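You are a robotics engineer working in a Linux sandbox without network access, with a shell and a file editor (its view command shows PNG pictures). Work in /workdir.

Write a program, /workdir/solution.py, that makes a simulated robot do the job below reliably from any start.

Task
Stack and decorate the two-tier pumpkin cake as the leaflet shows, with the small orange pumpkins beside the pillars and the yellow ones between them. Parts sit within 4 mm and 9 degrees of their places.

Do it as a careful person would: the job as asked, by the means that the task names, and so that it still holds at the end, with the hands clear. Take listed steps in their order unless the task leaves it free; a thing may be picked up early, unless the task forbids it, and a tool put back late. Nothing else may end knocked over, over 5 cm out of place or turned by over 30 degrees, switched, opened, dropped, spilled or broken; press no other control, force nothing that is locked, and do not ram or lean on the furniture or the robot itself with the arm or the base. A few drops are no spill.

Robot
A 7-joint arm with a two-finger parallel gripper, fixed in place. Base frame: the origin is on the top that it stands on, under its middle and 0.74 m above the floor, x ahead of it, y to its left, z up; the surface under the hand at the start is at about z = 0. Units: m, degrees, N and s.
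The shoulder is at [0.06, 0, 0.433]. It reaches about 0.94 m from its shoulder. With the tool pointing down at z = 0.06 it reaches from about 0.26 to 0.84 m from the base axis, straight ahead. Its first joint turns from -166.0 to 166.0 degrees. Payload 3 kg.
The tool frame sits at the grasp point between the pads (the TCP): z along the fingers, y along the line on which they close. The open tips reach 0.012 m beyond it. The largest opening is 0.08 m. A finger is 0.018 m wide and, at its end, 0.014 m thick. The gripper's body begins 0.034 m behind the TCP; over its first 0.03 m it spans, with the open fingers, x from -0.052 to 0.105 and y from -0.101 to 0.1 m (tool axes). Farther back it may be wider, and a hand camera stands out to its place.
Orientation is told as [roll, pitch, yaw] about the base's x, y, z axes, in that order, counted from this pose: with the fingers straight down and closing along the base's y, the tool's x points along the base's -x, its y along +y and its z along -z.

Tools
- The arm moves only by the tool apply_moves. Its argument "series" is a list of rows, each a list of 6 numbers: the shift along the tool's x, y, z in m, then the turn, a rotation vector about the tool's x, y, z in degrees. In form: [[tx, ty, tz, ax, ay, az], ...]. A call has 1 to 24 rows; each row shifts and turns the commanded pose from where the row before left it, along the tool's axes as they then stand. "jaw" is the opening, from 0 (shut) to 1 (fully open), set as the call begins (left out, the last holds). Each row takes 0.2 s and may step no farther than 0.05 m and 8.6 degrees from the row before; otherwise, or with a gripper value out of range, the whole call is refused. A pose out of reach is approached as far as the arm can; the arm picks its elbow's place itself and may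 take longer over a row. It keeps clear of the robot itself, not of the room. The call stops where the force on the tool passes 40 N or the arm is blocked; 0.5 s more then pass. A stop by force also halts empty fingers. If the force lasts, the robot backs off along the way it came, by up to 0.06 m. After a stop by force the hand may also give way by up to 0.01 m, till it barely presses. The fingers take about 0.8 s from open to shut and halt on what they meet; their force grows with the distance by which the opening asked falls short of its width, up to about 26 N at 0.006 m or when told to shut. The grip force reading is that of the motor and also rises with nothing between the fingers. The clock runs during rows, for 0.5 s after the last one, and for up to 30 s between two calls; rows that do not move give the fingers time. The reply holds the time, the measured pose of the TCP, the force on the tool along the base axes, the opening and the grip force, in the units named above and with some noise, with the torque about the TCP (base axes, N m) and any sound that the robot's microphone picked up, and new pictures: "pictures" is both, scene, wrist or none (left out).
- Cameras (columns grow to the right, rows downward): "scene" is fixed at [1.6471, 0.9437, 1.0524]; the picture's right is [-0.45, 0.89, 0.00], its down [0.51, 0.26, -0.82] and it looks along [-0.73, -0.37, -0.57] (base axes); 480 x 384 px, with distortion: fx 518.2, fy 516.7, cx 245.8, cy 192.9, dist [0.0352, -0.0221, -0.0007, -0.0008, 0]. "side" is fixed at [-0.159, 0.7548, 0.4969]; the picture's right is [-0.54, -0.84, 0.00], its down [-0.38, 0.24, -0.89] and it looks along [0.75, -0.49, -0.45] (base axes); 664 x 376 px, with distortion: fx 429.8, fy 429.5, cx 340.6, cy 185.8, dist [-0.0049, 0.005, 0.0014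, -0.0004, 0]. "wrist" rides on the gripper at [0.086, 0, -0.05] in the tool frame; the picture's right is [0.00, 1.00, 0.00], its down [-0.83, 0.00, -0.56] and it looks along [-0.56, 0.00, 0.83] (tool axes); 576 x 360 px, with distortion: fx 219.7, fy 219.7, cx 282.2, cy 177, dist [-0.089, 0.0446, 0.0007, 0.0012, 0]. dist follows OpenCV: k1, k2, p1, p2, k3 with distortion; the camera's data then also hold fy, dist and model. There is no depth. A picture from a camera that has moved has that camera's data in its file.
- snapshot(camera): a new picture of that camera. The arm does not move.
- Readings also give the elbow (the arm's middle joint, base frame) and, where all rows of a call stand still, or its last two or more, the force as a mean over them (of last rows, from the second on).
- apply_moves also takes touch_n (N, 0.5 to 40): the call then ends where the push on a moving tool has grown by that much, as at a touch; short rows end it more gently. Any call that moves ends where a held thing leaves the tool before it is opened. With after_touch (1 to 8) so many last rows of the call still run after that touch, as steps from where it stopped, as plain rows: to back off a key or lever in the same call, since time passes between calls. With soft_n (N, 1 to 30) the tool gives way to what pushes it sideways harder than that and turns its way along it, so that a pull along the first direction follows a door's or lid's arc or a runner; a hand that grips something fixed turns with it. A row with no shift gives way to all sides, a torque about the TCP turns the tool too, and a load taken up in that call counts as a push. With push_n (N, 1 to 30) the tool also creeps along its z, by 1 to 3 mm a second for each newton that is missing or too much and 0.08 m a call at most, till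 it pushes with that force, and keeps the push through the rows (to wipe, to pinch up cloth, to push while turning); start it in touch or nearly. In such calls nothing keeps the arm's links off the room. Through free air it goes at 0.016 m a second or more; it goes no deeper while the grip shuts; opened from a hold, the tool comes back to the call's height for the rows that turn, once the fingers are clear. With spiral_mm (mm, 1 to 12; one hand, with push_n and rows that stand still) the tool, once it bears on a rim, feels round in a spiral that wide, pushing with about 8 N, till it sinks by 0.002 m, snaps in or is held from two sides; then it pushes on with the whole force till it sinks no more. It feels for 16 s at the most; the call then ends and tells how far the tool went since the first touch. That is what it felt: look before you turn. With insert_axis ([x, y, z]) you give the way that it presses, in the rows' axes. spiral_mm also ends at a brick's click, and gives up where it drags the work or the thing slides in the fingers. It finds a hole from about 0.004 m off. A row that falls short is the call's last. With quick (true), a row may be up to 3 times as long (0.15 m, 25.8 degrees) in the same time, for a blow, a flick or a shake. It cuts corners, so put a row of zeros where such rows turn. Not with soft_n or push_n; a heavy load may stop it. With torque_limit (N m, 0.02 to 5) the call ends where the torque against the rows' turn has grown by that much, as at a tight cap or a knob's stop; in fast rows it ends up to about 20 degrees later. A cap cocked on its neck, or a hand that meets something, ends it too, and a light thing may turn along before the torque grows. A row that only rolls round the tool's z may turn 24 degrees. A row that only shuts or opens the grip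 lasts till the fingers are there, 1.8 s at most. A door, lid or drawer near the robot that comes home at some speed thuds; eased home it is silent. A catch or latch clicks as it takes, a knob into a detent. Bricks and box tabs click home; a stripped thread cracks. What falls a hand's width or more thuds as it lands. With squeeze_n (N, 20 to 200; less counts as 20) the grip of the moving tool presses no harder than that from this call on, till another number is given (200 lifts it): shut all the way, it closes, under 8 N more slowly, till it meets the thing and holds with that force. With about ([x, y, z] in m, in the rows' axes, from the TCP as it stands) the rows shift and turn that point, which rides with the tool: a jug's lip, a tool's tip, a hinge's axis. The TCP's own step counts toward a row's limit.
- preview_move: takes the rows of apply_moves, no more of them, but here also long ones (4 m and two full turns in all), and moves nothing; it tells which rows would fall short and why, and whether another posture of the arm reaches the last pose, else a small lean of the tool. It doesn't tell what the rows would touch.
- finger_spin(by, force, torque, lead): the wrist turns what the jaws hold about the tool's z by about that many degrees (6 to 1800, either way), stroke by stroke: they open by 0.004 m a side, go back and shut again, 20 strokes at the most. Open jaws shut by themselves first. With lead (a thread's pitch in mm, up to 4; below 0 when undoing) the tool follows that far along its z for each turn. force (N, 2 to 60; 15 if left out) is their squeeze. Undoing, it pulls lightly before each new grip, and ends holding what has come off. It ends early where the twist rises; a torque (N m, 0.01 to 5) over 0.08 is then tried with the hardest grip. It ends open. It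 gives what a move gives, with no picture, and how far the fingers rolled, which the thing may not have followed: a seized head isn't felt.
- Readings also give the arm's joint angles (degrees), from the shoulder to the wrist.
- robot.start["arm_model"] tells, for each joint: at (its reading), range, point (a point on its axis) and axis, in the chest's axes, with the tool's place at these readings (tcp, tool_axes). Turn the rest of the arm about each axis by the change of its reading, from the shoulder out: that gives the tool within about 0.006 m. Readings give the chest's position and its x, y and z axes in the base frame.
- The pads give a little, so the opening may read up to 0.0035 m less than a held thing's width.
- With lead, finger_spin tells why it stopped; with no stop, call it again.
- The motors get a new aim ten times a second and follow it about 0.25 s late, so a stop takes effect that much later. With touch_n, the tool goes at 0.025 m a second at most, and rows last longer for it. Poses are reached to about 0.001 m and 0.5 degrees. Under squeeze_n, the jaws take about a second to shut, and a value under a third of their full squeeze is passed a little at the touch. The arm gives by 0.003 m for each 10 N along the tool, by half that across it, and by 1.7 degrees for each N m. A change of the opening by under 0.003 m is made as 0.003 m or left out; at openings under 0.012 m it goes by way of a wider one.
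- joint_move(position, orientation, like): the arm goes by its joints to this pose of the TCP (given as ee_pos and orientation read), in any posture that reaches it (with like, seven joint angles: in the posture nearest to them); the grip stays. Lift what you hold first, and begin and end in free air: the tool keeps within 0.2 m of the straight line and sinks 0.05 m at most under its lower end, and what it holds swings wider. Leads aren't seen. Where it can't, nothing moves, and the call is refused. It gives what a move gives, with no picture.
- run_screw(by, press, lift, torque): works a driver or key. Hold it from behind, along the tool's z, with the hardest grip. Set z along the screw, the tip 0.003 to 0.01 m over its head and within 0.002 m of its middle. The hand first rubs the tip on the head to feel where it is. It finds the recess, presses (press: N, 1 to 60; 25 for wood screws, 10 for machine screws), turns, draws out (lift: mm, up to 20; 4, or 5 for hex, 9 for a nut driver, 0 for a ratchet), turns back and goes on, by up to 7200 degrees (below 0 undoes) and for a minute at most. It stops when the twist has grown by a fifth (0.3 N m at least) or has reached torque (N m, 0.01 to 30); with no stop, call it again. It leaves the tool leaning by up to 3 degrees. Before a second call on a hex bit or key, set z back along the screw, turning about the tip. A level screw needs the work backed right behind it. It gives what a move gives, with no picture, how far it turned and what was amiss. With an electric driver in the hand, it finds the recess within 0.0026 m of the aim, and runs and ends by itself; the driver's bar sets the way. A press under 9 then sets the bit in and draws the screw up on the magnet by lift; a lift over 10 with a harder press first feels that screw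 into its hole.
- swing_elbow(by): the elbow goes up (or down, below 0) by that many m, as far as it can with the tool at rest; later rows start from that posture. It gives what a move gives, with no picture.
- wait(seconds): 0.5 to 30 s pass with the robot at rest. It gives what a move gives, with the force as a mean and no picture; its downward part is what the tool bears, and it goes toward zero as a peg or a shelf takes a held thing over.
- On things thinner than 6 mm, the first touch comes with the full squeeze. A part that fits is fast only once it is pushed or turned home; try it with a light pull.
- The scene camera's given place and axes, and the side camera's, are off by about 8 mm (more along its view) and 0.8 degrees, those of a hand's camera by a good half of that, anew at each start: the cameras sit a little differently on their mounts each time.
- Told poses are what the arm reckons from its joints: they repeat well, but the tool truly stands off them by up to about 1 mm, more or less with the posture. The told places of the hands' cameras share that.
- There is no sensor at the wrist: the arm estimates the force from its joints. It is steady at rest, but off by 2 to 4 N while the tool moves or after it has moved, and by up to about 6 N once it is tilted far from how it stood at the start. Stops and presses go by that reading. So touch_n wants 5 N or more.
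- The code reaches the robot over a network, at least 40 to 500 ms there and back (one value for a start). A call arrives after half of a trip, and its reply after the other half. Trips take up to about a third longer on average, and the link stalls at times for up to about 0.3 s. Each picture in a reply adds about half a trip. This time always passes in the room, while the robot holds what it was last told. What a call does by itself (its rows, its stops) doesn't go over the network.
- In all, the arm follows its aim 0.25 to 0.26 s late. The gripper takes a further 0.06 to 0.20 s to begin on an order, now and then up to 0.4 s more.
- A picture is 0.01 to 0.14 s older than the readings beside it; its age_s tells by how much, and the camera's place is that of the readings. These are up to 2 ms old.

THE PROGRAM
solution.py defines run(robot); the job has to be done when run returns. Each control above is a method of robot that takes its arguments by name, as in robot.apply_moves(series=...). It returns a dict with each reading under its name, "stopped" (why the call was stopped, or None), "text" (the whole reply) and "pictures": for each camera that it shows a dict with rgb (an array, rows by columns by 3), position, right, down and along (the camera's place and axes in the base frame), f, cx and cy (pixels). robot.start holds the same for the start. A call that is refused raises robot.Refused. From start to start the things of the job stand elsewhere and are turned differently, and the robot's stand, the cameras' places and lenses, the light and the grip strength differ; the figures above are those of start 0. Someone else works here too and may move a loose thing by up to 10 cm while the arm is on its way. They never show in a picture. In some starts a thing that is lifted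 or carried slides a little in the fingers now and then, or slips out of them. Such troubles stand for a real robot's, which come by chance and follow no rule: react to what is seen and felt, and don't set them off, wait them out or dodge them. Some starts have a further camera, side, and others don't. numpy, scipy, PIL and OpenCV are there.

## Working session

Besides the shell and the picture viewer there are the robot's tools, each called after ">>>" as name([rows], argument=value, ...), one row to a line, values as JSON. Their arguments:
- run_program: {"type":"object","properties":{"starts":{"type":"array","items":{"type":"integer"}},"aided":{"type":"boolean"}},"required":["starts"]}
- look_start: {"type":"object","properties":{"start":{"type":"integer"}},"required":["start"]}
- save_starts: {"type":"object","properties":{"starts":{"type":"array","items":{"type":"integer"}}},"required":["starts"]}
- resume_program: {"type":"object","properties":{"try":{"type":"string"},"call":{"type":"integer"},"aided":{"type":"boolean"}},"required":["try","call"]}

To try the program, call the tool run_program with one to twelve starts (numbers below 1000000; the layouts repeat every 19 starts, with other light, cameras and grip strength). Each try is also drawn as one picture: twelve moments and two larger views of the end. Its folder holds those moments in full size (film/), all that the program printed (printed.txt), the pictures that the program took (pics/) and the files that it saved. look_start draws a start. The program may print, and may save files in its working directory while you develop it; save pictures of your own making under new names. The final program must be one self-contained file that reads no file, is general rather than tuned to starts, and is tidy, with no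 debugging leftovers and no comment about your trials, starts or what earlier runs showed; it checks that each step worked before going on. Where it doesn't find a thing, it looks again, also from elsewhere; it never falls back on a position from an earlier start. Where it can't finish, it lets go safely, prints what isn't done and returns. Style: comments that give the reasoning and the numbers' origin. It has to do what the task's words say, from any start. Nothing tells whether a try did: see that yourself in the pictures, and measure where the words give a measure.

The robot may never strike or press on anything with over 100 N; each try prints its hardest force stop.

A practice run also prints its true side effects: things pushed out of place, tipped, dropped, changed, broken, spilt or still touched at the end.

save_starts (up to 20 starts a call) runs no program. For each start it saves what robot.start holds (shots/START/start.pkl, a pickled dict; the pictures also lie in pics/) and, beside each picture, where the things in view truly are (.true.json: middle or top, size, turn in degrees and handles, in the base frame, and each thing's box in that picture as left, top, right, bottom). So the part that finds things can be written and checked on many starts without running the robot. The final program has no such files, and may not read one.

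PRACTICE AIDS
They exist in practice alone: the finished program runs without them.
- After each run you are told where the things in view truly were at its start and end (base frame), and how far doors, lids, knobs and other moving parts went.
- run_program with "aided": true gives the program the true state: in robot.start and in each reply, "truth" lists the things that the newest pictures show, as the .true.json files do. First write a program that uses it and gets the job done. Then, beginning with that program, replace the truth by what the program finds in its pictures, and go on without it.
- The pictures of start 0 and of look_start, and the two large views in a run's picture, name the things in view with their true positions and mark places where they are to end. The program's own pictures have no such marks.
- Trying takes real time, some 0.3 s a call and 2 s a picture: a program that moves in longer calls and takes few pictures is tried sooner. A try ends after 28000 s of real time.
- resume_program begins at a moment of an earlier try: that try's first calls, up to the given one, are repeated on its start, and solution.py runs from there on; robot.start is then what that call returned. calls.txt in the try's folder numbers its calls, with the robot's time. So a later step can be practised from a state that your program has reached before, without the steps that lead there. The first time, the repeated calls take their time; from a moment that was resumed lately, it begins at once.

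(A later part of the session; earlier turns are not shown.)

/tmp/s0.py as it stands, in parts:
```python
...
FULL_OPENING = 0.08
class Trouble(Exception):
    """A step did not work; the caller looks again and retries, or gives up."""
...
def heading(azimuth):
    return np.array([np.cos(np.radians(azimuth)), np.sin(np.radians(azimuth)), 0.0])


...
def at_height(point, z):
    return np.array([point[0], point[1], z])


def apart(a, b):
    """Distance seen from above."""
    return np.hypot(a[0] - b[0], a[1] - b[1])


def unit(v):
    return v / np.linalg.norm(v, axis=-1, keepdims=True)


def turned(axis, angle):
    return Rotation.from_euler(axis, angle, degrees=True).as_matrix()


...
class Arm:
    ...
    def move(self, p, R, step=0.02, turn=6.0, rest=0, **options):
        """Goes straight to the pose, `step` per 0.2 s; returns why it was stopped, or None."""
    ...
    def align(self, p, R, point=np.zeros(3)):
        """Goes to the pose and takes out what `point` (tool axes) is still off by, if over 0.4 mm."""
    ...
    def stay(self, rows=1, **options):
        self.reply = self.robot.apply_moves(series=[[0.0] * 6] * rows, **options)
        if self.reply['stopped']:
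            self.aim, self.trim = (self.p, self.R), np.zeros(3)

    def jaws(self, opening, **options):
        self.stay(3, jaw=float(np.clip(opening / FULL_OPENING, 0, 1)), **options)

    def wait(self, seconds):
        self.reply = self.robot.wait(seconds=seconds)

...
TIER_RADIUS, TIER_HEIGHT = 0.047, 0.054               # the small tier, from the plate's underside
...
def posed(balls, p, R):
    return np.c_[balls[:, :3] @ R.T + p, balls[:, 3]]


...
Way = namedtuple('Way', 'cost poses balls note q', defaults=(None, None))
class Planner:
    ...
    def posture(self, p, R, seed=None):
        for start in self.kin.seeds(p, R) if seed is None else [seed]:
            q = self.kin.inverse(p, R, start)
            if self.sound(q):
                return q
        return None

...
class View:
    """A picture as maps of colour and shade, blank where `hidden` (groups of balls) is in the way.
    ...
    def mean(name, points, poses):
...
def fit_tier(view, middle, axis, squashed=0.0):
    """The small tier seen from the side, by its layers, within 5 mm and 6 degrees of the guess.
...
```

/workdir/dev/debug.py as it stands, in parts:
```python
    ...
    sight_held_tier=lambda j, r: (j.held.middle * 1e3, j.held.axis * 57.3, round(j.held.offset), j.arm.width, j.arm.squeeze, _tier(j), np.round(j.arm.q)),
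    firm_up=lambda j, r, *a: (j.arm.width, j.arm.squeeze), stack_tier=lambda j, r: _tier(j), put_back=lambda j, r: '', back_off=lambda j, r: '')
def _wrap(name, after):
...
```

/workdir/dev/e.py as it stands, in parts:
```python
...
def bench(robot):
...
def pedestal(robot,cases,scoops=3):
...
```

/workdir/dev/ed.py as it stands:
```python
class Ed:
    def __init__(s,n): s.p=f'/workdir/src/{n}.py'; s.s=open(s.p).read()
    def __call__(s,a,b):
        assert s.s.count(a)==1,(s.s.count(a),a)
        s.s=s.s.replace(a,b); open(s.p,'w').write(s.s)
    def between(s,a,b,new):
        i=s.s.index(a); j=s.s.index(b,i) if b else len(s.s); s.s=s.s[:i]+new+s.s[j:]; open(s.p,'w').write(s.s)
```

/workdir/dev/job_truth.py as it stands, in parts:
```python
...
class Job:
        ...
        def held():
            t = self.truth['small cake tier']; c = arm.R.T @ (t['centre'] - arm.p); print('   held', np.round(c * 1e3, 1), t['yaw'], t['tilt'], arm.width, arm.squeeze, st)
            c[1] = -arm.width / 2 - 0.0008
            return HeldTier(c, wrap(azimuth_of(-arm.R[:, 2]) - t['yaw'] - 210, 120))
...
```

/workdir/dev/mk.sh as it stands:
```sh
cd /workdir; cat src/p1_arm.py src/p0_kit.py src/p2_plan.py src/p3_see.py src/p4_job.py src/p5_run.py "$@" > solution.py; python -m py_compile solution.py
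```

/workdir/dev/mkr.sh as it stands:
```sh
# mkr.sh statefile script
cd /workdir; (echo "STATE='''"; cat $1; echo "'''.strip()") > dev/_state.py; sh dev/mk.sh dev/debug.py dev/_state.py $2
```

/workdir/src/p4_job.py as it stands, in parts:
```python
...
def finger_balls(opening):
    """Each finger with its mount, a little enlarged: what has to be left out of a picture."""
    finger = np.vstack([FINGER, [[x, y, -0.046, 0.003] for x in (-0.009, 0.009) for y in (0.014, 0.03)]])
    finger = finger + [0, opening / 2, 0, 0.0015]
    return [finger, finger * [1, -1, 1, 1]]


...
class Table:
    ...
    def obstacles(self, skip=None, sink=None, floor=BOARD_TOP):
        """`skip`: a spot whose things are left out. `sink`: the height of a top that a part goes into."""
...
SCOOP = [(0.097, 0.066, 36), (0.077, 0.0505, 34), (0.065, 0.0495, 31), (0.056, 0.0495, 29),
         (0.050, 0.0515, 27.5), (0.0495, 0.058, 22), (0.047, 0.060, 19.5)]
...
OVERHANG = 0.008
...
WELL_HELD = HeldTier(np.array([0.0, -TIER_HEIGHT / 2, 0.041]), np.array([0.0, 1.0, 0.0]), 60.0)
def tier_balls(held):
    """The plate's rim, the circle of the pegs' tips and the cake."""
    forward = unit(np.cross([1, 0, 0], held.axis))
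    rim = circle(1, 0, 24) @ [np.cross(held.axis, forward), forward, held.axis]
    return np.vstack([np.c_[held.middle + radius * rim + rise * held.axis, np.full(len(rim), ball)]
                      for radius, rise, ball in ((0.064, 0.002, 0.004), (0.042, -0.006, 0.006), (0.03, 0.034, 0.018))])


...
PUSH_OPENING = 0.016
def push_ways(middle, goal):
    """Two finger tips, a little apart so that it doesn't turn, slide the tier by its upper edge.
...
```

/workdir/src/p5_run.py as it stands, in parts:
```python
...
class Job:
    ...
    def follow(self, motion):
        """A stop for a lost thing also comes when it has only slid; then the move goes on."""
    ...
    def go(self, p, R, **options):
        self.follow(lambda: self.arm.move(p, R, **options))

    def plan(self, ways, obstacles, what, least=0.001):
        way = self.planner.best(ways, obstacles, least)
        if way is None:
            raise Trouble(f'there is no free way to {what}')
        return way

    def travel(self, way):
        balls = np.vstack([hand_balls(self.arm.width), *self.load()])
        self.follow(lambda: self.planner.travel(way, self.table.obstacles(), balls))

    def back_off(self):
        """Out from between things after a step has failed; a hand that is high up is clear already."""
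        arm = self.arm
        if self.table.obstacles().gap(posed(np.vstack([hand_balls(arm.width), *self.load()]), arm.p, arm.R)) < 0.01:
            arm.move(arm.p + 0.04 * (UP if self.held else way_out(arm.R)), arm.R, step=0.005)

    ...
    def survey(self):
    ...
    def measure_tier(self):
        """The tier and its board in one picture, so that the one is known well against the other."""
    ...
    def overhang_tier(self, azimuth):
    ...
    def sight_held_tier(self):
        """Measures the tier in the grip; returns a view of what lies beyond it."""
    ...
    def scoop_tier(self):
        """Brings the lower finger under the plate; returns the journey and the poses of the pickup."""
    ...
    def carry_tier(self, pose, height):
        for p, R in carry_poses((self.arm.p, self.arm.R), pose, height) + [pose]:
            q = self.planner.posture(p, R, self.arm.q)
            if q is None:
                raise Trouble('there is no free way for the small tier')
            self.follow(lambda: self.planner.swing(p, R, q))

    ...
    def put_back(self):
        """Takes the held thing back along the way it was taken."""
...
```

```bash
cd /workdir; awk '$4=="jaw"{printf "%.2f>%.1f/%s%s ", $5*1000,$16*1000,$17,(/stopped/?"S":"")} $4!="jaw"&&$3==3{printf "(%.1f/%s)\n",$14*1000,$15}' runs/161_start11/all.txt | sed -n 1,22p; awk '$4=="jaw"{printf "%.2f>%.1f/%s%s ", $5*1000,$16*1000,$17,(/stopped/?"S":"")} $4!="jaw"&&$3==3{printf "(%.1f/%s)\n",$14*1000,$15}' runs/158_start11/all.txt | sed -n 1,16p
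```

```text
80.00>80.0/0.1 (80.0/0.0)
(80.0/0.0)
(80.0/0.0)
80.00>80.0/0.1 76.00>76.0/0.4 72.00>72.2/0.7 68.00>68.4/0.1 64.00>64.4/0.6 80.00>79.6/0.3 50.70>50.2/3.5S (50.0/2.3)
80.00>80.0/0.0 76.00>76.0/0.4 72.00>72.2/0.4 68.00>68.4/0.9 64.00>64.4/0.7 80.00>79.6/0.5 50.70>49.6/3.3S (49.4/2.9)
80.00>80.0/0.1 76.00>76.0/0.6 72.00>72.2/0.2 68.00>68.4/0.2 64.00>64.4/0.4 80.00>79.6/0.8 50.70>49.4/2.7S (49.4/2.5)
80.00>80.0/0.0 76.00>76.0/0.6 72.00>72.2/0.3 68.00>68.4/0.8 64.00>64.4/0.4 80.00>79.6/0.3 50.70>49.8/3.3S (49.6/2.8)
80.00>79.8/0.2 76.00>76.0/0.5 72.00>72.0/0.6 68.00>68.2/0.4 64.00>64.2/0.5 80.00>80.0/0.0 50.40>50.6/2.5 (50.4/2.1)
80.00>80.0/0.1 76.00>76.0/0.5 72.00>72.2/1.0 68.00>68.4/0.2 64.00>64.4/0.2 80.00>79.6/0.7 50.70>49.8/3.5S (49.6/2.1)
80.00>79.6/0.5 76.00>75.8/0.4 72.00>72.0/0.0 68.00>68.0/0.4 64.00>64.2/0.3 80.00>80.0/0.0 50.40>50.0/1.6S (50.0/2.3)
80.00>80.0/0.0 76.00>76.0/0.7 72.00>72.2/1.0 68.00>68.4/0.4 64.00>64.4/0.4 80.00>79.6/0.2 50.70>50.0/3.0 (49.8/1.8)
80.00>80.0/0.4 76.00>76.0/0.4 72.00>72.2/1.0 68.00>68.4/0.8 64.00>64.4/0.9 80.00>79.6/0.6 50.70>50.2/2.6S (50.0/1.7)
80.00>80.0/0.0 76.00>76.0/1.0 72.00>72.2/0.8 68.00>68.4/0.5 64.00>64.4/0.3 80.00>79.6/0.8 50.70>50.0/2.7 (50.0/2.6)
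80.00>80.0/0.1 76.00>76.0/0.3 72.00>72.2/1.0 68.00>68.4/0.7 64.00>64.4/0.7 80.00>79.6/0.9 50.70>50.0/2.0S (50.0/2.0)
80.00>80.0/0.0 76.00>76.0/0.7 72.00>72.2/0.7 68.00>68.4/0.7 64.00>64.6/0.4 80.00>79.6/0.7 50.80>50.8/0.5S (51.2/2.1)
80.00>80.0/0.1 76.00>76.0/0.6 72.00>72.2/1.1 68.00>68.4/0.5 64.00>64.4/0.4 80.00>79.6/1.2 48.70>47.2/4.4S (47.0/3.7)
80.00>80.0/0.4 76.00>76.0/0.5 72.00>72.2/0.3 68.00>68.4/0.6 64.00>64.4/0.6 80.00>79.6/0.5 48.70>47.2/4.7S (48.8/2.2)
80.00>80.0/0.9 76.00>76.0/0.9 72.00>72.2/0.5 68.00>68.2/1.2 64.00>64.4/0.4 80.00>80.0/0.0 48.50>48.4/1.8S (48.4/1.9)
80.00>80.0/0.0 76.00>76.0/0.5 72.00>72.2/0.8 68.00>68.4/0.9 64.00>64.4/0.3 80.00>79.6/0.6 48.70>47.2/2.9S (47.2/2.1)
80.00>80.0/0.1 76.00>76.0/0.4 72.00>72.2/0.7 68.00>68.4/0.8 64.00>64.4/0.4 80.00>79.6/0.3 48.70>47.6/2.2S (47.6/1.6)
80.00>80.0/0.0 76.00>76.0/0.6 72.00>72.2/0.8 68.00>68.4/0.1 64.00>64.4/0.8 80.00>79.6/0.7 48.70>47.4/2.6S (47.2/2.1)
80.00>80.0/0.0 76.00>76.0/1.0 72.00>72.2/0.7 68.00>68.4/0.4 64.00>64.4/0.9 80.00>79.6/0.4 48.70>47.6/2.6S (47.6/2.5)
80.00>80.0/0.1 (80.0/0.1)
(80.0/0.1)
(80.0/0.0)
70.60>71.0/0.2 51.60>51.6/2.3S (51.6/1.6)
70.30>70.8/0.1 51.30>50.8/2.4S (50.8/1.7)
70.00>69.8/1.0 51.00>51.2/2.2 (51.2/1.6)
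70.00>70.4/0.9 51.00>51.6/1.5S (51.6/2.0)
70.80>71.2/0.5 51.80>50.8/2.2 (50.8/1.8)
70.90>70.8/0.5 51.90>52.0/1.9 (52.0/1.1)
70.60>71.2/0.0 51.60>51.6/1.1S (51.6/0.7)
70.70>70.6/0.9 51.70>52.0/1.6 (52.0/1.2)
70.50>71.0/0.6 51.50>50.4/2.7 (50.2/1.8)
70.90>71.4/0.9 51.90>51.8/1.0S (51.6/0.5)
70.80>70.8/0.4 51.80>52.4/0.8 (51.6/1.0)
70.00>69.6/0.2 51.00>51.2/2.1 (51.2/1.4)
70.90>71.2/0.5 51.90>50.8/1.2 (50.6/1.5)
```

```bash
cd /workdir; cat > solution.py <<'EOF'
import numpy as np
def run(robot):
    Z=[0.0]*6
    def c(w,**k): return robot.apply_moves(series=[Z],jaw=w/80,**k)['grip_width']*1e3
    c(40)
    print('steps',*['%.1f'%(c(w)-w) for w in (80,76,72,68,64,60,56,52,48,44,48,52,56,60,64,68,72,76,80)])
    for sq in (200,20):
        o=[]
        for w in np.arange(46,48.5,0.1):
            a=c(80,squeeze_n=200); o.append('%.1f>%.1f:%+.1f'%(a-80,w,c(w,squeeze_n=sq)-w))
        print(sq,*o)
EOF
```

```text
(no output)
```

>>> run_program(starts=[11,23], aided=true)

```text
start 11: the program ran to its end; ended at 213 s after 120 calls; force stops 0; side effects: none; picture: runs/162_start11/film.png
truly, at the start (base frame, m): cake pillar middle [0.687, 0.38, 0.07], turned -169.0 degrees; cake pillar middle [0.751, 0.393, 0.07], turned -169.0 degrees; cake pillar middle [0.814, 0.406, 0.07], turned -169.0 degrees; small sugar pumpkin middle [0.223, 0.401, 0.036], turned -174.0 degrees; small sugar pumpkin middle [0.158, 0.394, 0.036], turned -174.0 degrees; small sugar pumpkin middle [0.165, 0.329, 0.036], turned -174.0 degrees; small sugar pumpkin middle [0.23, 0.336, 0.036], turned -174.0 degrees; small sugar pumpkin middle [0.093, 0.387, 0.036], turned -174.0 degrees; small sugar pumpkin middle [0.1, 0.322, 0.036], turned -174.0 degrees; small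 cake tier middle [0.781, 0.246, 0.073], turned -169.0 degrees; large sugar pumpkin middle [0.215, 0.239, 0.041], turned -174.0 degrees; cinnamon stick middle [0.13, 0.23, 0.032], turned -174.0 degrees; large cake tier middle [0.465, 0.255, 0.039], turned -180.0 degrees; cake leaflet middle [0.449, -0.026, 0.133], turned 178.0 degrees
truly, at the end (base frame, m): cake pillar middle [0.687, 0.38, 0.07], turned -169.0 degrees; cake pillar middle [0.751, 0.393, 0.07], turned -169.0 degrees; cake pillar middle [0.814, 0.406, 0.07], turned -169.0 degrees; small sugar pumpkin middle [0.223, 0.401, 0.036], turned -174.0 degrees; small sugar pumpkin middle [0.158, 0.394, 0.036], turned -174.0 degrees; small sugar pumpkin middle [0.165, 0.329, 0.036], turned -174.0 degrees; small sugar pumpkin middle [0.23, 0.336, 0.036], turned -174.0 degrees; small sugar pumpkin middle [0.093, 0.387, 0.036], turned -174.0 degrees; small sugar pumpkin middle [0.1, 0.322, 0.036], turned -174.0 degrees; small cake tier middle [0.781, 0.246, 0.073], turned -169.0 degrees; large sugar pumpkin middle [0.215, 0.239, 0.041], turned -174.0 degrees; cinnamon stick middle [0.13, 0.23, 0.032], turned -174.0 degrees; large cake tier middle [0.465, 0.255, 0.039], turned -180.0 degrees; cake leaflet middle [0.449, -0.026, 0.133], turned 178.0 degrees
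steps 0.0 0.0 0.0 0.0 0.0 0.0 0.0 0.0 0.0 0.0 0.0 0.0 0.0 0.0 0.0 0.0 0.0 0.0 0.0
200 0.0>46.0:+0.0 0.0>46.1:-0.1 0.0>46.2:-0.2 0.0>46.3:-0.3 0.0>46.4:-0.4 0.0>46.5:-0.5 0.0>46.6:+0.4 0.0>46.7:+0.3 0.0>46.8:+0.2 0.0>46.9:+0.1 0.0>47.0:-0.0 0.0>47.1:-0.1 0.0>47.2:-0.2 0.0>47.3:-0.3 0.0>47.4:-0.4 0.0>47.5:+0.5 0.0>47.6:+0.4 0.0>47.7:+0.3 0.0>47.8:+0.2 0.0>47.9:+0.1 0.0>48.0:-0.0 0.0>48.1:-0.1 0.0>48.2:-0.2 0.0>48.3:-0.3 0.0>48.4:-0.4
20 0.0>46.0:+0.2 0.0>46.1:-1.1 0.0>46.2:+1.8 0.0>46.3:+1.7 0.0>46.4:+1.8 0.0>46.5:+1.5 0.0>46.6:+1.6 0.0>46.7:+1.7 0.0>46.8:+1.2 0.0>46.9:+1.3 0.0>47.0:-0.0 0.0>47.1:-0.1 0.0>47.2:-0.0 0.0>47.3:-0.3 0.0>47.4:-0.2 0.0>47.5:+0.5 0.0>47.6:+0.4 0.0>47.7:+1.5 0.0>47.8:+0.2 0.0>47.9:+0.1 0.0>48.0:-0.0 0.0>48.1:-0.1 0.0>48.2:-0.2 0.0>48.3:-0.3 0.0>48.4:-0.2

start 23: the program ran to its end; ended at 205 s after 120 calls; force stops 0; side effects: none; picture: runs/162_start23/film.png
truly, at the start (base frame, m): cake pillar middle [0.699, 0.398, 0.07], turned 180.0 degrees; cake pillar middle [0.764, 0.398, 0.07], turned 180.0 degrees; cake pillar middle [0.829, 0.397, 0.07], turned 180.0 degrees; small sugar pumpkin middle [0.262, 0.381, 0.036], turned 177.0 degrees; small sugar pumpkin middle [0.197, 0.384, 0.036], turned 177.0 degrees; small sugar pumpkin middle [0.194, 0.319, 0.036], turned 177.0 degrees; small sugar pumpkin middle [0.259, 0.316, 0.036], turned 177.0 degrees; small sugar pumpkin middle [0.132, 0.387, 0.036], turned 177.0 degrees; small sugar pumpkin middle [0.129, 0.322, 0.036], turned 177.0 degrees; small cake tier middle [0.763, 0.248, 0.073], turned 180.0 degrees; large sugar pumpkin middle [0.23, 0.223, 0.041], turned 177.0 degrees; cinnamon stick middle [0.145, 0.227, 0.032], turned 177.0 degrees; cake leaflet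 middle [0.504, -0.032, 0.133], turned 176.0 degrees; large cake tier middle [0.465, 0.255, 0.039], turned -180.0 degrees
truly, at the end (base frame, m): cake pillar middle [0.699, 0.398, 0.07], turned 180.0 degrees; cake pillar middle [0.764, 0.398, 0.07], turned 180.0 degrees; cake pillar middle [0.829, 0.397, 0.07], turned 180.0 degrees; small sugar pumpkin middle [0.262, 0.381, 0.036], turned 177.0 degrees; small sugar pumpkin middle [0.197, 0.384, 0.036], turned 177.0 degrees; small sugar pumpkin middle [0.194, 0.319, 0.036], turned 177.0 degrees; small sugar pumpkin middle [0.259, 0.316, 0.036], turned 177.0 degrees; small sugar pumpkin middle [0.132, 0.387, 0.036], turned 177.0 degrees; small sugar pumpkin middle [0.129, 0.322, 0.036], turned 177.0 degrees; small cake tier middle [0.763, 0.248, 0.073], turned 180.0 degrees; large sugar pumpkin middle [0.23, 0.223, 0.041], turned 177.0 degrees; cinnamon stick middle [0.145, 0.227, 0.032], turned 177.0 degrees; cake leaflet middle [0.504, -0.032, 0.133], turned 176.0 degrees; large cake tier middle [0.465, 0.255, 0.039], turned -180.0 degrees
steps 0.1 -0.1 0.0 0.1 -0.1 0.0 0.1 -0.1 0.0 0.1 0.0 -0.1 0.1 0.0 -0.1 0.1 0.0 -0.1 0.1
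200 0.1>46.0:-0.1 0.1>46.1:-0.2 0.1>46.2:-0.3 0.1>46.3:-0.4 0.1>46.4:-0.5 0.1>46.5:-0.6 0.1>46.6:+0.5 0.1>46.7:+0.4 0.1>46.8:+0.3 0.1>46.9:+0.2 0.1>47.0:+0.1 0.1>47.1:-0.0 0.1>47.2:-0.1 0.1>47.3:-0.2 0.1>47.4:-0.3 0.1>47.5:+0.5 0.1>47.6:+0.4 0.1>47.7:+0.3 0.1>47.8:+0.2 0.1>47.9:+0.1 0.1>48.0:-0.0 0.1>48.1:-0.1 0.1>48.2:-0.2 0.1>48.3:-0.3 0.1>48.4:-0.4
20 0.1>46.0:+0.2 0.1>46.1:+0.1 0.1>46.2:-0.0 0.1>46.3:-0.1 0.1>46.4:-0.2 0.1>46.5:-0.6 0.1>46.6:+0.5 0.1>46.7:-0.5 0.1>46.8:+0.3 0.1>46.9:+0.2 0.1>47.0:+0.1 0.1>47.1:+0.3 0.1>47.2:-0.1 0.1>47.3:+0.1 0.1>47.4:+2.7 0.1>47.5:+2.6 0.1>47.6:+0.4 0.1>47.7:-0.6 0.1>47.8:+2.3 0.1>47.9:-0.5 0.1>48.0:+0.3 0.1>48.1:-1.0 0.1>48.2:-1.1 0.1>48.3:-0.0 0.1>48.4:-0.4
```

```bash
cd /workdir; cp dev/e3.py dev/e.py; cat >> dev/e.py <<'EOF'
def run(robot):
    job,arm,P,rep,st,enter,call=bench(robot); Z=[0.0]*6
    def c(rows,**k): arm.reply=job.robot.apply_moves(series=rows,**k); return arm.width*1e3,arm.squeeze,bool(arm.reply['stopped'])
    print(c([Z],jaw=0,squeeze_n=200),c([Z],jaw=1)); enter(); out=[]
    for W in (51,50,49,48,47,46):
        print(W,end=': ')
        for i in range(6):
            c([Z],jaw=1); ph=c([Z])[0]-80
            w=W+ph+0.42; a=c([Z],jaw=w/80); b=c([Z]*3)
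            print('[%.1f] %+.1f/%.0f%s %+.1f/%.1f%s'%(ph,a[0]-w,a[1],'S'*a[2],b[0]-w,b[1],'S'*b[2]),end=' | ')
        print()
EOF
sh dev/mkr.sh runs/092_start11/state292_add_part.txt dev/e.py
```

```text
(no output)
```

>>> resume_program(try="092_start11", call=292, aided=true)

```text
start 11: the program ran to its end; ended at 793 s after 160 calls; force stops 0; side effects: cake upper broken; cake upper is still touched; picture: runs/163_start11/film.png
truly, at the start (base frame, m): cake pillar middle [0.687, 0.38, 0.07], turned -169.0 degrees; cake pillar middle [0.751, 0.393, 0.07], turned -169.0 degrees; cake pillar middle [0.814, 0.406, 0.07], turned -169.0 degrees; small sugar pumpkin middle [0.223, 0.401, 0.036], turned -174.0 degrees; small sugar pumpkin middle [0.158, 0.394, 0.036], turned -174.0 degrees; small sugar pumpkin middle [0.165, 0.329, 0.036], turned -174.0 degrees; small sugar pumpkin middle [0.23, 0.336, 0.036], turned -174.0 degrees; small sugar pumpkin middle [0.093, 0.387, 0.036], turned -174.0 degrees; small sugar pumpkin middle [0.1, 0.322, 0.036], turned -174.0 degrees; small cake tier middle [0.781, 0.246, 0.073], turned -169.0 degrees; large sugar pumpkin middle [0.215, 0.239, 0.041], turned -174.0 degrees; cinnamon stick middle [0.13, 0.23, 0.032], turned -174.0 degrees; large cake tier middle [0.465, 0.255, 0.039], turned -180.0 degrees; cake leaflet middle [0.449, -0.026, 0.133], turned 178.0 degrees
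truly, at the end (base frame, m): cake pillar middle [0.465, 0.21, 0.07], turned -47.0 degrees; cake pillar middle [0.505, 0.278, 0.07], turned -113.0 degrees; cake pillar middle [0.425, 0.278, 0.07], turned -113.0 degrees; small sugar pumpkin middle [0.465, 0.174, 0.08], turned 6.0 degrees; small sugar pumpkin middle [0.536, 0.214, 0.08], turned 81.0 degrees; small sugar pumpkin middle [0.394, 0.295, 0.08], turned 172.0 degrees; small sugar pumpkin middle [0.464, 0.336, 0.08], turned -164.0 degrees; small sugar pumpkin middle [0.535, 0.295, 0.08], turned 147.0 degrees; small sugar pumpkin middle [0.394, 0.215, 0.08], turned 66.0 degrees; small cake tier middle [0.456, 0.265, 0.158], turned -174.0 degrees; large sugar pumpkin middle [0.215, 0.239, 0.041], turned -174.0 degrees; cinnamon stick middle [0.13, 0.23, 0.032], turned -174.0 degrees; large cake tier middle [0.465, 0.255, 0.039], turned -180.0 degrees; cake leaflet middle [0.449, -0.026, 0.133], turned 178.0 degrees; tier board middle [0.774, 0.281, 0.026], turned -169.0 degrees; decoration board middle [0.17, 0.285, 0.017], turned -174.0 degrees
(0.0, 23.8, False) (80.0, 0.0, False)
51: [0.0] +0.2/2 +0.2/2.2S | [0.0] +0.2/2 -0.0/1.9S | [0.0] +0.2/2S -0.0/1.5 | [0.0] -0.0/2S -0.0/2.2 | [0.0] -0.0/2S -0.0/2.5 | [0.0] +0.2/3 -0.0/2.2S | 
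50: [0.0] +0.2/2 -0.0/2.1S | [-0.4] +0.2/3 +0.2/2.2 | [0.0] +0.2/2 -0.0/2.6S | [0.0] -0.0/2 -0.0/1.8S | [0.0] -0.0/2S -0.0/1.6 | [0.0] -0.0/2S -0.0/1.4 | 
49: [0.0] +0.2/2S +0.2/2.4 | [0.0] +0.2/3 +0.2/2.2S | [0.0] +0.2/2 +0.2/2.4S | [0.0] +0.2/2S +0.2/2.6 | [0.0] +0.2/2S +0.2/1.6 | [0.0] +0.2/2S +0.2/2.3 | 
48: [0.0] +0.2/2 +0.2/2.3 | [-0.4] +0.4/3 +0.4/3.6 | [0.0] +0.2/3 +0.2/3.1 | [-0.4] +0.4/3 +0.4/2.9 | [0.0] +0.2/3 +0.2/2.8 | [-0.4] -2.2/5S -0.4/6.9 | 
47: [0.0] +0.2/3 +0.2/3.0 | [-0.4] +0.6/4 +0.6/3.6 | [-0.4] +0.4/4 +0.4/3.8 | [0.0] +0.2/3 +0.4/3.1 | [0.0] -1.2/5S -1.4/4.2 | [0.0] +0.4/3 +0.4/4.1 | 
46: [0.0] -1.0/6S -1.0/5.3 | [0.0] +0.4/4 +0.4/4.0 | [0.0] +0.4/4 +0.4/3.8 | [0.0] -0.2/0S +0.4/2.2 | [-0.4] +0.2/3 +0.2/1.7 | [0.0] -0.0/2 -0.0/2.6S |
```

```bash
cd /workdir; ls runs/157_start20 runs/157_start27 runs/157_start14 runs/157_start25| grep -E "state(2[3-9]|3).*(add_part|take)|runs"; cp dev/e3.py dev/e.py; cat >> dev/e.py <<'EOF'
def run(robot):
    job,arm,P,rep,st,enter,call=bench(robot); Z=[0.0]*6
    def c(rows,**k): arm.reply=job.robot.apply_moves(series=rows,**k); return arm.width*1e3,arm.squeeze,bool(arm.reply['stopped'])
    c([Z],jaw=0,squeeze_n=200),c([Z],jaw=1); enter(); out=[]
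    for W in (51,50,49,48,47,46):
        print(W,end=': ')
        for i in range(7):
            c([Z],jaw=1); ph=c([Z])[0]-80
            if abs(ph)<0.2: ph=0
            w=W+ph+(0.47 if ph==0 else 0.35); a=c([Z],jaw=w/80); b=c([Z]*3)
            print('%s%+.1f/%.0f%s %+.1f/%.1f%s'%('[%.1f]'%ph if ph else '',a[0]-w,a[1],'S'*a[2],b[0]-w,b[1],'S'*b[2]),end=' | ')
        print()
EOF
```

```text
runs/157_start14:
state235_take_tier.txt
state292_take_tier.txt
state338_add_part.txt
state365_add_part.txt
runs/157_start20:
state242_take_tier.txt
state299_add_part.txt
state325_add_part.txt
runs/157_start25:
state231_add_part.txt
state257_add_part.txt
state281_add_part.txt
state307_take_tier.txt
state370_add_part.txt
state397_add_part.txt
runs/157_start27:
state246_take_tier.txt
state310_add_part.txt
state335_add_part.txt
```

```bash
cd /workdir; sh dev/mkr.sh runs/157_start20/state299_add_part.txt dev/e.py
```

```text
(no output)
```

>>> resume_program(try="157_start20", call=299, aided=true)

```text
start 20: the program ran to its end; ended at 699 s after 180 calls; force stops 0; side effects: cake upper is still touched; picture: runs/164_start20/film.png
truly, at the start (base frame, m): cake pillar middle [0.724, -0.263, 0.07], turned 140.0 degrees; cake pillar middle [0.773, -0.305, 0.07], turned 140.0 degrees; cake pillar middle [0.823, -0.348, 0.07], turned 140.0 degrees; small sugar pumpkin middle [0.424, 0.072, 0.036], turned 138.0 degrees; small sugar pumpkin middle [0.376, 0.116, 0.036], turned 138.0 degrees; small sugar pumpkin middle [0.332, 0.068, 0.036], turned 138.0 degrees; small sugar pumpkin middle [0.38, 0.024, 0.036], turned 138.0 degrees; small sugar pumpkin middle [0.328, 0.16, 0.036], turned 138.0 degrees; small sugar pumpkin middle [0.284,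 0.112, 0.036], turned 138.0 degrees; small cake tier middle [0.676, -0.42, 0.073], turned 140.0 degrees; large sugar pumpkin middle [0.297, -0.029, 0.041], turned 138.0 degrees; cinnamon stick middle [0.235, 0.028, 0.032], turned 138.0 degrees; large cake tier middle [0.474, -0.184, 0.039], turned 135.0 degrees; decoration board middle [0.302, 0.035, 0.017], turned 138.0 degrees; cake leaflet middle [0.275, -0.379, 0.133], turned 134.0 degrees
truly, at the end (base frame, m): cake pillar middle [0.462, -0.139, 0.07], turned -112.0 degrees; cake pillar middle [0.442, -0.216, 0.07], turned -168.0 degrees; cake pillar middle [0.518, -0.196, 0.07], turned -150.0 degrees; small sugar pumpkin middle [0.452, -0.105, 0.08], turned 173.0 degrees; small sugar pumpkin middle [0.396, -0.163, 0.08], turned 93.0 degrees; small sugar pumpkin middle [0.552, -0.205, 0.08], turned 173.0 degrees; small sugar pumpkin middle [0.495, -0.262, 0.08], turned 113.0 degrees; small sugar pumpkin middle [0.417, -0.241, 0.08], turned -93.0 degrees; small sugar pumpkin middle [0.532, -0.126, 0.08], turned 168.0 degrees; small cake tier middle [0.471, -0.17, 0.161], turned -106.0 degrees; large sugar pumpkin middle [0.297, -0.029, 0.041], turned 138.0 degrees; cinnamon stick middle [0.235, 0.028, 0.032], turned 138.0 degrees; large cake tier middle [0.474, -0.184, 0.039], turned 135.0 degrees; cake leaflet middle [0.275, -0.379, 0.133], turned 134.0 degrees; tier board middle [0.699, -0.393, 0.026], turned 140.0 degrees; decoration board middle [0.302, 0.035, 0.017], turned 138.0 degrees
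51: -5.3/1S +0.3/1.6 | +0.3/2 +0.3/2.0 | +0.6/1S +0.6/7.2 | +0.3/3 +0.3/1.0 | -6.2/9S +0.3/1.9 | +0.3/2 +0.0/1.6 | [-0.3]-0.8/4S -1.1/2.6 | 
50: +0.7/2 +0.3/1.9 | -3.7/2S +0.0/1.0 | +0.3/2 +0.3/2.0 | -6.2/7S +0.3/1.2 | +0.3/2 +0.0/1.7S | [-0.3]-1.6/4S -0.4/2.1 | +0.3/2 +0.0/1.4 | 
49: -1.5/4S -1.5/2.6 | +0.4/3 +0.4/1.4 | +0.4/3 +0.4/2.2 | +0.4/2 +0.4/2.3 | +0.4/2 +0.4/2.4 | +0.4/2 +0.4/2.5 | +0.4/3 +0.4/1.4 | 
48: +0.5/3 +0.5/2.3 | +0.5/3 +0.5/2.7 | +0.8/3 +0.5/2.0 | +0.8/3 +0.5/2.7 | +0.5/2 +0.5/2.7 | +0.8/3 +0.5/2.4 | +0.5/4 +0.5/2.6 | 
47: +0.5/2 +0.5/2.7 | +0.9/3 +0.5/2.0 | +0.9/3 +0.5/3.5 | +0.9/3 +0.5/3.3 | +0.5/3 +0.5/3.3 | +0.9/4 +0.5/3.2 | +0.9/3 +0.5/3.2 | 
46: -4.3/2S +0.6/2.3 | +0.6/3 +0.6/2.5 | +0.6/4 +0.6/2.6 | +0.6/3 +0.6/2.7 | +0.6/3 +0.6/2.4 | +0.6/3 +0.6/2.6 | +0.6/3 +0.6/2.5 |
```

```bash
cd /workdir; sed -n 4,32p runs/157_start25/log.txt | cut -c1-200; grep -n "measure_tier\|TROUBLE" runs/157_start14/log.txt | cut -c1-200;  grep -h "sight_held\|stack_tier" runs/157_*/log.txt | cut -c1-220
```

```text
   33 c14 look_at_boards [] 11 True pics 7
   48 c22 pick pillar 0.0143 [ 29.  43.   2.  97.   6.  25. -19.]
   53 c24 come_over (array([ 4.9,  0.1, 16.6]), 0) [  33.    8.    3.  144.   30.   30. -112.]
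   64 c33    STOP apply_moves stopped in row 10: the force on the tool changed by as much as was ask [1.1, 0.3, 2.5]
   70 c34 TROUBLE in set_in the pillar stuck in its hole pic 8
   73 c35 back_off 
   76 c37 overview [467.5 247.8   0. ] [461.7  73.1   0. ] [98, 121]
   79 c39 locate_cake [465.5 255.3   0. ] 269.8
   88 c43 look_at_boards [] 10 True pics 13
   95 c45 come_over (array([ 4. ,  0.1, 16.3]), 1) [  23.    8.    2.  144.   28.   33. -120.]
  107 c55    STOP apply_moves stopped in row 10: the force on the tool changed by as much as was ask [0.7, 0.9, 2.0]
  113 c56 TROUBLE in set_in the pillar stuck in its hole pic 13
  116 c57 back_off 
  121 c60    STOP apply_moves stopped in row 3: the force on the tool changed by as much as was aske [1.8, -0.8, -1.0]
  128 c63 put_back 
  131 c65 overview [465.5 247.8   0. ] [463.   72.9   0. ] [94, 118]
  134 c67 locate_cake [465.9 255.4   0. ] 269.8
  143 c71 look_at_boards [] 11 True pics 18
  157 c79 pick pillar 0.0147 [ 32.  43.  -0.  97.   9.  25. -21.]
  162 c81 come_over (array([ 0.5, -0.3,  0.5]), 0) [  22.    8.    3.  143.   28.   33. -119.]
  182 c95 set_in [-0.7 -0.4] [0.012, 0.127] 0
  196 c103 pick pillar 0.015 [ 28.  55.   0.  73.  16.  43. -58.]
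  200 c105 come_over (array([-0.2, -0.2,  0.3]), 0) [  27.   17.    3.  131.   26.   35. -112.]
  219 c117 set_in [-0.9  0.3] [0.012, 0.127] 0
  233 c125 pick pillar 0.0157 [ 26.  69.   0.  49.   6.  48. -22.]
  241 c129 come_over (array([0.3, 0.1, 0.5]), 0) [  31.   10.    4.  141.   24.   36. -126.]
  259 c141 set_in [-1. -1.] [0.012, 0.127] 0
  274 c149 pick orange pumpkin 0.0241 [ 65.  24.  -0. 139. -27.  28. -30.]
  281 c153 come_over (array([ 0.6,  0.5, -0.3]), 0) [ 19.  15.   2. 144.  33.  27.  50.]
33:  355 c238 measure_tier [-0.1  0.   0. ] 114.4 ([0.82, 0.237, 0.073], -156.0, 0)
34:  387 c249 measure_tier [-1.6 -4.9  0. ] 114.4 ([0.819, 0.232, 0.073], -155.0, 0)
35:  403 c260 measure_tier [-2.5 -5.3  0. ] 114.4 ([0.818, 0.232, 0.073], -154.0, 0)
36:  420 c271 measure_tier [-2.8 -5.3  0. ] 114.4 ([0.818, 0.231, 0.073], -154.0, 0)
37:  436 c282 measure_tier [-3.5 -6.2  0. ] 114.4 ([0.817, 0.231, 0.073], -154.0, 0)
38:  436 c282 TROUBLE in stack_tier the small tier did not slide to the edge of its pedestal pic 39
44:  464 c295 measure_tier [-3.5 -6.2  0. ] 114.4 ([0.817, 0.231, 0.073], -154.0, 0)
  436 c282 TROUBLE in stack_tier the small tier did not slide to the edge of its pedestal pic 39
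  495 c314 sight_held_tier [ -0.5 -27.1  41. ] [-0.1 57.3  0.7] 60 0.0471 4.3 ([0.827, 0.245, 0.108], -154.0, 15) [  1.  62.  10.  82. 114.  48. -61.]
  506 c323 sight_held_tier [ -0.5 -27.9  40.2] [-0.2 57.3  1.3] 60 0.0471 3.5 ([0.457, 0.26, 0.221], -61.0, 21) [ 12.  38.   1. 102.  40. 100. -64.]
  527 c338 stack_tier [0.465, 0.255, 0.148] -60.0 0
  444 c275 sight_held_tier [  0.6 -27.1  40. ] [ 0.1 57.3  0.5] 60 0.0471 4.9 ([0.685, -0.42, 0.11], 140.0, 15) [-39.  52.  -1. 101. 143.  54. -73.]
  457 c285 sight_held_tier [ -0.6 -27.5  39.3] [ 0.  57.3  0.6] 60 0.0471 4.9 ([0.473, -0.176, 0.221], -106.0, 20) [-42.  39.   1. 100.  32. 104. -68.]
  479 c299 stack_tier [0.473, -0.183, 0.148] -105.0 0
  589 c345 sight_held_tier [  0.3 -26.8  39.5] [-0.2 57.3  0.5] 60 0.0455 5.5 ([0.756, 0.235, 0.11], -177.0, 14) [ 19.  49.  -5. 108. 159.  55. -78.]
  603 c355 sight_held_tier [ -1.3 -27.2  38.2] [-0.3 57.3  0.2] 60 0.0455 5.9 ([0.458, 0.261, 0.222], -61.0, 20) [ 12.  38.   0. 102.  40. 100. -64.]
  627 c370 stack_tier [0.464, 0.256, 0.148] -60.0 0
  551 c301 TROUBLE in stack_tier there is no free way to the small tier pic 43
  581 c314 TROUBLE in stack_tier there is no free way to the small tier pic 49
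  621 c331 TROUBLE in stack_tier there is no free way to the small tier pic 57
  416 c285 sight_held_tier [ -0.3 -27.   39.6] [-0.  57.3  0.1] 69 0.0437 5.6 ([0.741, 0.237, 0.11], 173.0, 15) [ 19.  47.  -4. 111. 160.  56. -80.]
  429 c296 sight_held_tier [  0.8 -27.2  39.6] [-0.1 57.3  0.3] 69 0.0437 6.5 ([0.455, 0.256, 0.22], -62.0, 20) [ 13.  42.   2.  96.  34. 105. -66.]
  450 c310 stack_tier [0.465, 0.255, 0.147] -60.0 0
```

```bash
cd /workdir; cat > dev/_e.py <<'EOF'
from ed import Ed
e=Ed('p4_job')
e.between("LIFT = [","# The upper pad only","LIFT = [(0.006, 18), (0.012, 17), (0.03, 14), (0.13, 14)]       # (rise, pitch) with the tier in the grip\n")
e.between("# The cake pushes back","# The tier in that grip","""# The cake pushes back with 0.6 N for each mm under 53 mm and dents from 7 N on; with less than
# 2.5 N the tier's weight levers it out of the grip. This opening gives 3 to 4 N.
SANDWICH, SANDWICH_FORCE, SPONGE_STIFFNESS = 0.047, 3.2, 600.0
# The jaws go in whole mm, and jerk on by several more if something soft leaves them half a mm short
# of the order. An order that rounds down by nearly half a mm leaves the cake that much more room.
ROUNDED_OFF = 0.00045

""")
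e=Ed('p5_run')
e("        self.origin = None      # how the held thing was taken: (poses, index of the grasp, opening)\n",
"""        self.origin = []        # the poses by which the held thing was taken, up to the last one passed
        self.sandwich = SANDWICH
""")
e("self.held, self.origin = way.note, (poses, 2, kind.opening)","self.held, self.origin = way.note, poses")
e.between("    def overhang_tier","    def sight_held_tier",'''    def overhang_tier(self, azimuth):
        table, short = self.table, 0.0
        for pushes in range(5):
            goal = table.board.middle + OVERHANG * heading(azimuth)
            if apart(table.tier, goal) < 0.002:
                return
            # Leaning fingers meet the rounded edge late; a second push makes up for what the first fell short by.
            ahead = unit(at_height(goal - table.tier, 0))
            way = self.plan(push_ways(table.tier, goal + short * ahead), table.obstacles(), 'the small tier')
            self.arm.jaws(PUSH_OPENING)
            self.travel(way)
            self.follow(lambda: self.arm.align(*way.poses[1]))
            self.go(*way.poses[2], step=0.002)
            for pose in way.poses[3:]:
                self.go(*pose)
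            self.arm.jaws(FULL_OPENING)
            self.measure_tier()
            short = 0.0 if pushes % 2 else np.clip((goal - table.tier) @ ahead, 0, 0.004)
        raise Trouble('the small tier did not slide to the edge of its pedestal')

''')
e.between("    def sight_held_tier","    def scoop_tier",'''    def sight_held_tier(self):
        """Measures the tier in the grip; returns a view of what lies beyond it."""
        arm, picture = self.arm, self.arm.picture()
        fingers = [posed(balls, arm.p, arm.R) for balls in finger_balls(arm.width)]
        view = View(picture, self.mount, fingers)
        for droop, out in ((0, 0), (8, 0.002), (0, 0.008), (14, 0.006)):     # it turns about the lower pad's tip
            turn, pivot = turned('x', droop), np.array([0, self.held.middle[1], 0.012])
            middle = pivot + turn @ (self.held.middle + [0, 0, out] - pivot)
            fit = fit_tier(view, arm.p + arm.R @ middle, arm.R @ turn @ self.held.axis, squashed=0.13)
            if fit:
                self.held = self.held._replace(middle=arm.R.T @ (fit[0] - arm.p), axis=arm.R.T @ fit[1])
                return View(picture, self.mount, fingers + [posed(tier_balls(self.held), arm.p, arm.R)])
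        raise Trouble('the small tier is not seen in the grip')

''')
e("""        self.overhang_tier(azimuth)
        self.travel(way)
""","""        self.overhang_tier(azimuth)
        arm.jaws(0.0)       # shut on nothing, the jaws count their whole mm from 0 again
        arm.jaws(FULL_OPENING)
        self.travel(way)
""")
e("        for pose in poses[5:len(SCOOP)]:","        for pose in poses[5:len(SCOOP) + 1]:")
e.between("    def firm_up","    def carry_tier",'''    def sandwich_force(self):
        """A single reading is off by up to 0.7 N."""
        self.arm.wait(1.5)
        forces = []
        for _ in range(6):
            self.arm.stay()
            forces.append(self.arm.squeeze)
        return np.mean(forces)

    def take_tier(self):
        """The grip is tried in small lifts, while the tier's far edge would still come down on the pedestal."""
        journey, poses = self.scoop_tier()
        self.arm.jaws(self.sandwich + ROUNDED_OFF)
        self.held, self.origin = WELL_HELD._replace(offset=journey.offset), poses[:len(SCOOP) + 1]
        self.table.tier = None
        force = self.sandwich_force()
        firm = force > 0.7 * SANDWICH_FORCE
        for pose in poses[len(SCOOP) + 1:]:
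            if not firm:
                self.sandwich -= max(0.001, round((SANDWICH_FORCE - force) / SPONGE_STIFFNESS, 3))
                raise Trouble('the small tier sits loosely in the grip')
            self.origin.append(pose)
            self.go(*pose, step=0.003 if pose is not poses[-1] else 0.01, turn=1.5)
            self.sight_held_tier()
            # Farther out than 45 mm the pad is on the cake's rounded edge, and it works its way out.
            firm = self.held.middle[2] < 0.045 and self.held.axis[1] > np.cos(np.radians(4.5))
        return journey

    def return_tier(self):
        """Back onto the pedestal, and out the way that the hand came."""
        arm, poses = self.arm, self.origin
        if apart(arm.p, poses[-1][0]) > 0.02:
            self.carry_tier(poses[-1], max(arm.p[2], poses[-1][0][2]))
        for pose in poses[:len(SCOOP) - 1:-1]:
            arm.move(*pose, step=0.004, turn=1.5)
        self.held = None
        arm.jaws(TIER_HEIGHT + 0.001)
        back = 0.0035 * unit(at_height(-arm.R[:, 2], 0))    # else the opening finger may land on the pedestal's rim
        self.go(arm.aim[0] + back, arm.aim[1])
        arm.jaws(FULL_OPENING)
        for p, R in poses[len(SCOOP) - 1::-1]:
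            self.go(p + back, R, step=0.005, turn=1.5)

''')
e("""        if isinstance(self.held, Grip):
            holding = -0.006 < self.arm.width - 2 * self.held.kind.radius < 0.003
        else:
            holding = self.held is None or self.arm.squeeze > 1
        if not holding:
""","""        if isinstance(self.held, Grip) and not -0.006 < self.arm.width - 2 * self.held.kind.radius < 0.003:
""")
e('"""A hard part keeps the jaws apart (the pads give by up to 5 mm); the soft tier pushes back."""','"""A hard part keeps the jaws apart (the pads give by up to 5 mm); the soft tier is checked by sight."""')
e.between("    def put_back","    def give_up",'''    def put_back(self):
        """Takes the held part back to its holder."""
        poses, kind = self.origin, self.held.kind
        q = self.planner.posture(*poses[-1])
        self.travel(Way(0.0, poses[-1:], None, q=self.arm.q if q is None else q))
        self.go(*poses[3], step=0.006)
        self.arm.move(*poses[2], step=0.003, touch_n=6)
        self.held = None
        self.arm.jaws(kind.opening)
        for pose in poses[1::-1]:
            self.go(*pose, step=0.005)

    def get_clear(self, empty_handed):
        if isinstance(self.held, HeldTier):
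            self.return_tier()
        self.back_off()
        if self.held and empty_handed:
            self.put_back()

    def attempt(self, step, *arguments):
        """After any trouble, everything is looked at anew: things may have been moved or have fallen."""
        for failures in range(self.ATTEMPTS):
            try:
                if failures:
                    self.get_clear(empty_handed=failures == 2)
                if failures or not self.table.patches:
                    self.survey()
                return step(*arguments)
            except Trouble as trouble:
                last = trouble
        raise last

''')
e("""            self.back_off()
            if self.held:
                self.put_back()
        except Trouble as further:""","""            self.get_clear(empty_handed=True)
        except Trouble as further:""")
EOF
cd dev; python _e.py; cd ..; sed -i "s/firm_up=lambda j, r, \*a: (j.arm.width, j.arm.squeeze)/sandwich_force=lambda j, r: (j.sandwich, j.arm.width, round(r, 1)), return_tier=lambda j, r: ''/" dev/debug.py; sh dev/mk.sh dev/debug.py; cat > dev/sum.sh <<'EOF'
# sum.sh run : the tier's closing and the troubles of each start
cd /workdir/runs; for d in $1_*; do echo "== $d"; awk '/jaw 0.04[0-9]4|jaw 0.04[0-9]5/{f=1;n=0} f{printf "%s%.1f/%s%s ", ($4=="jaw"?"["$5"]":""), ($4=="jaw"?$16:$14)*1000, ($4=="jaw"?$17:$15), (/stopped/?"S":""); if(++n>26||/jaw 0.08/){print ""; f=0}}' $d/all.txt; grep "sight_held" $d/log.txt | sed 's/.*tier \[ *\([^]]*\)\] \[ *\([^]]*\)\].*/(\1;\2)/' | tr -s ' \n' ' '; echo; grep "TROUBLE\|CHANGE\|SOUND" $d/log.txt | cut -c1-150; done
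EOF
```

```text
(no output)
```

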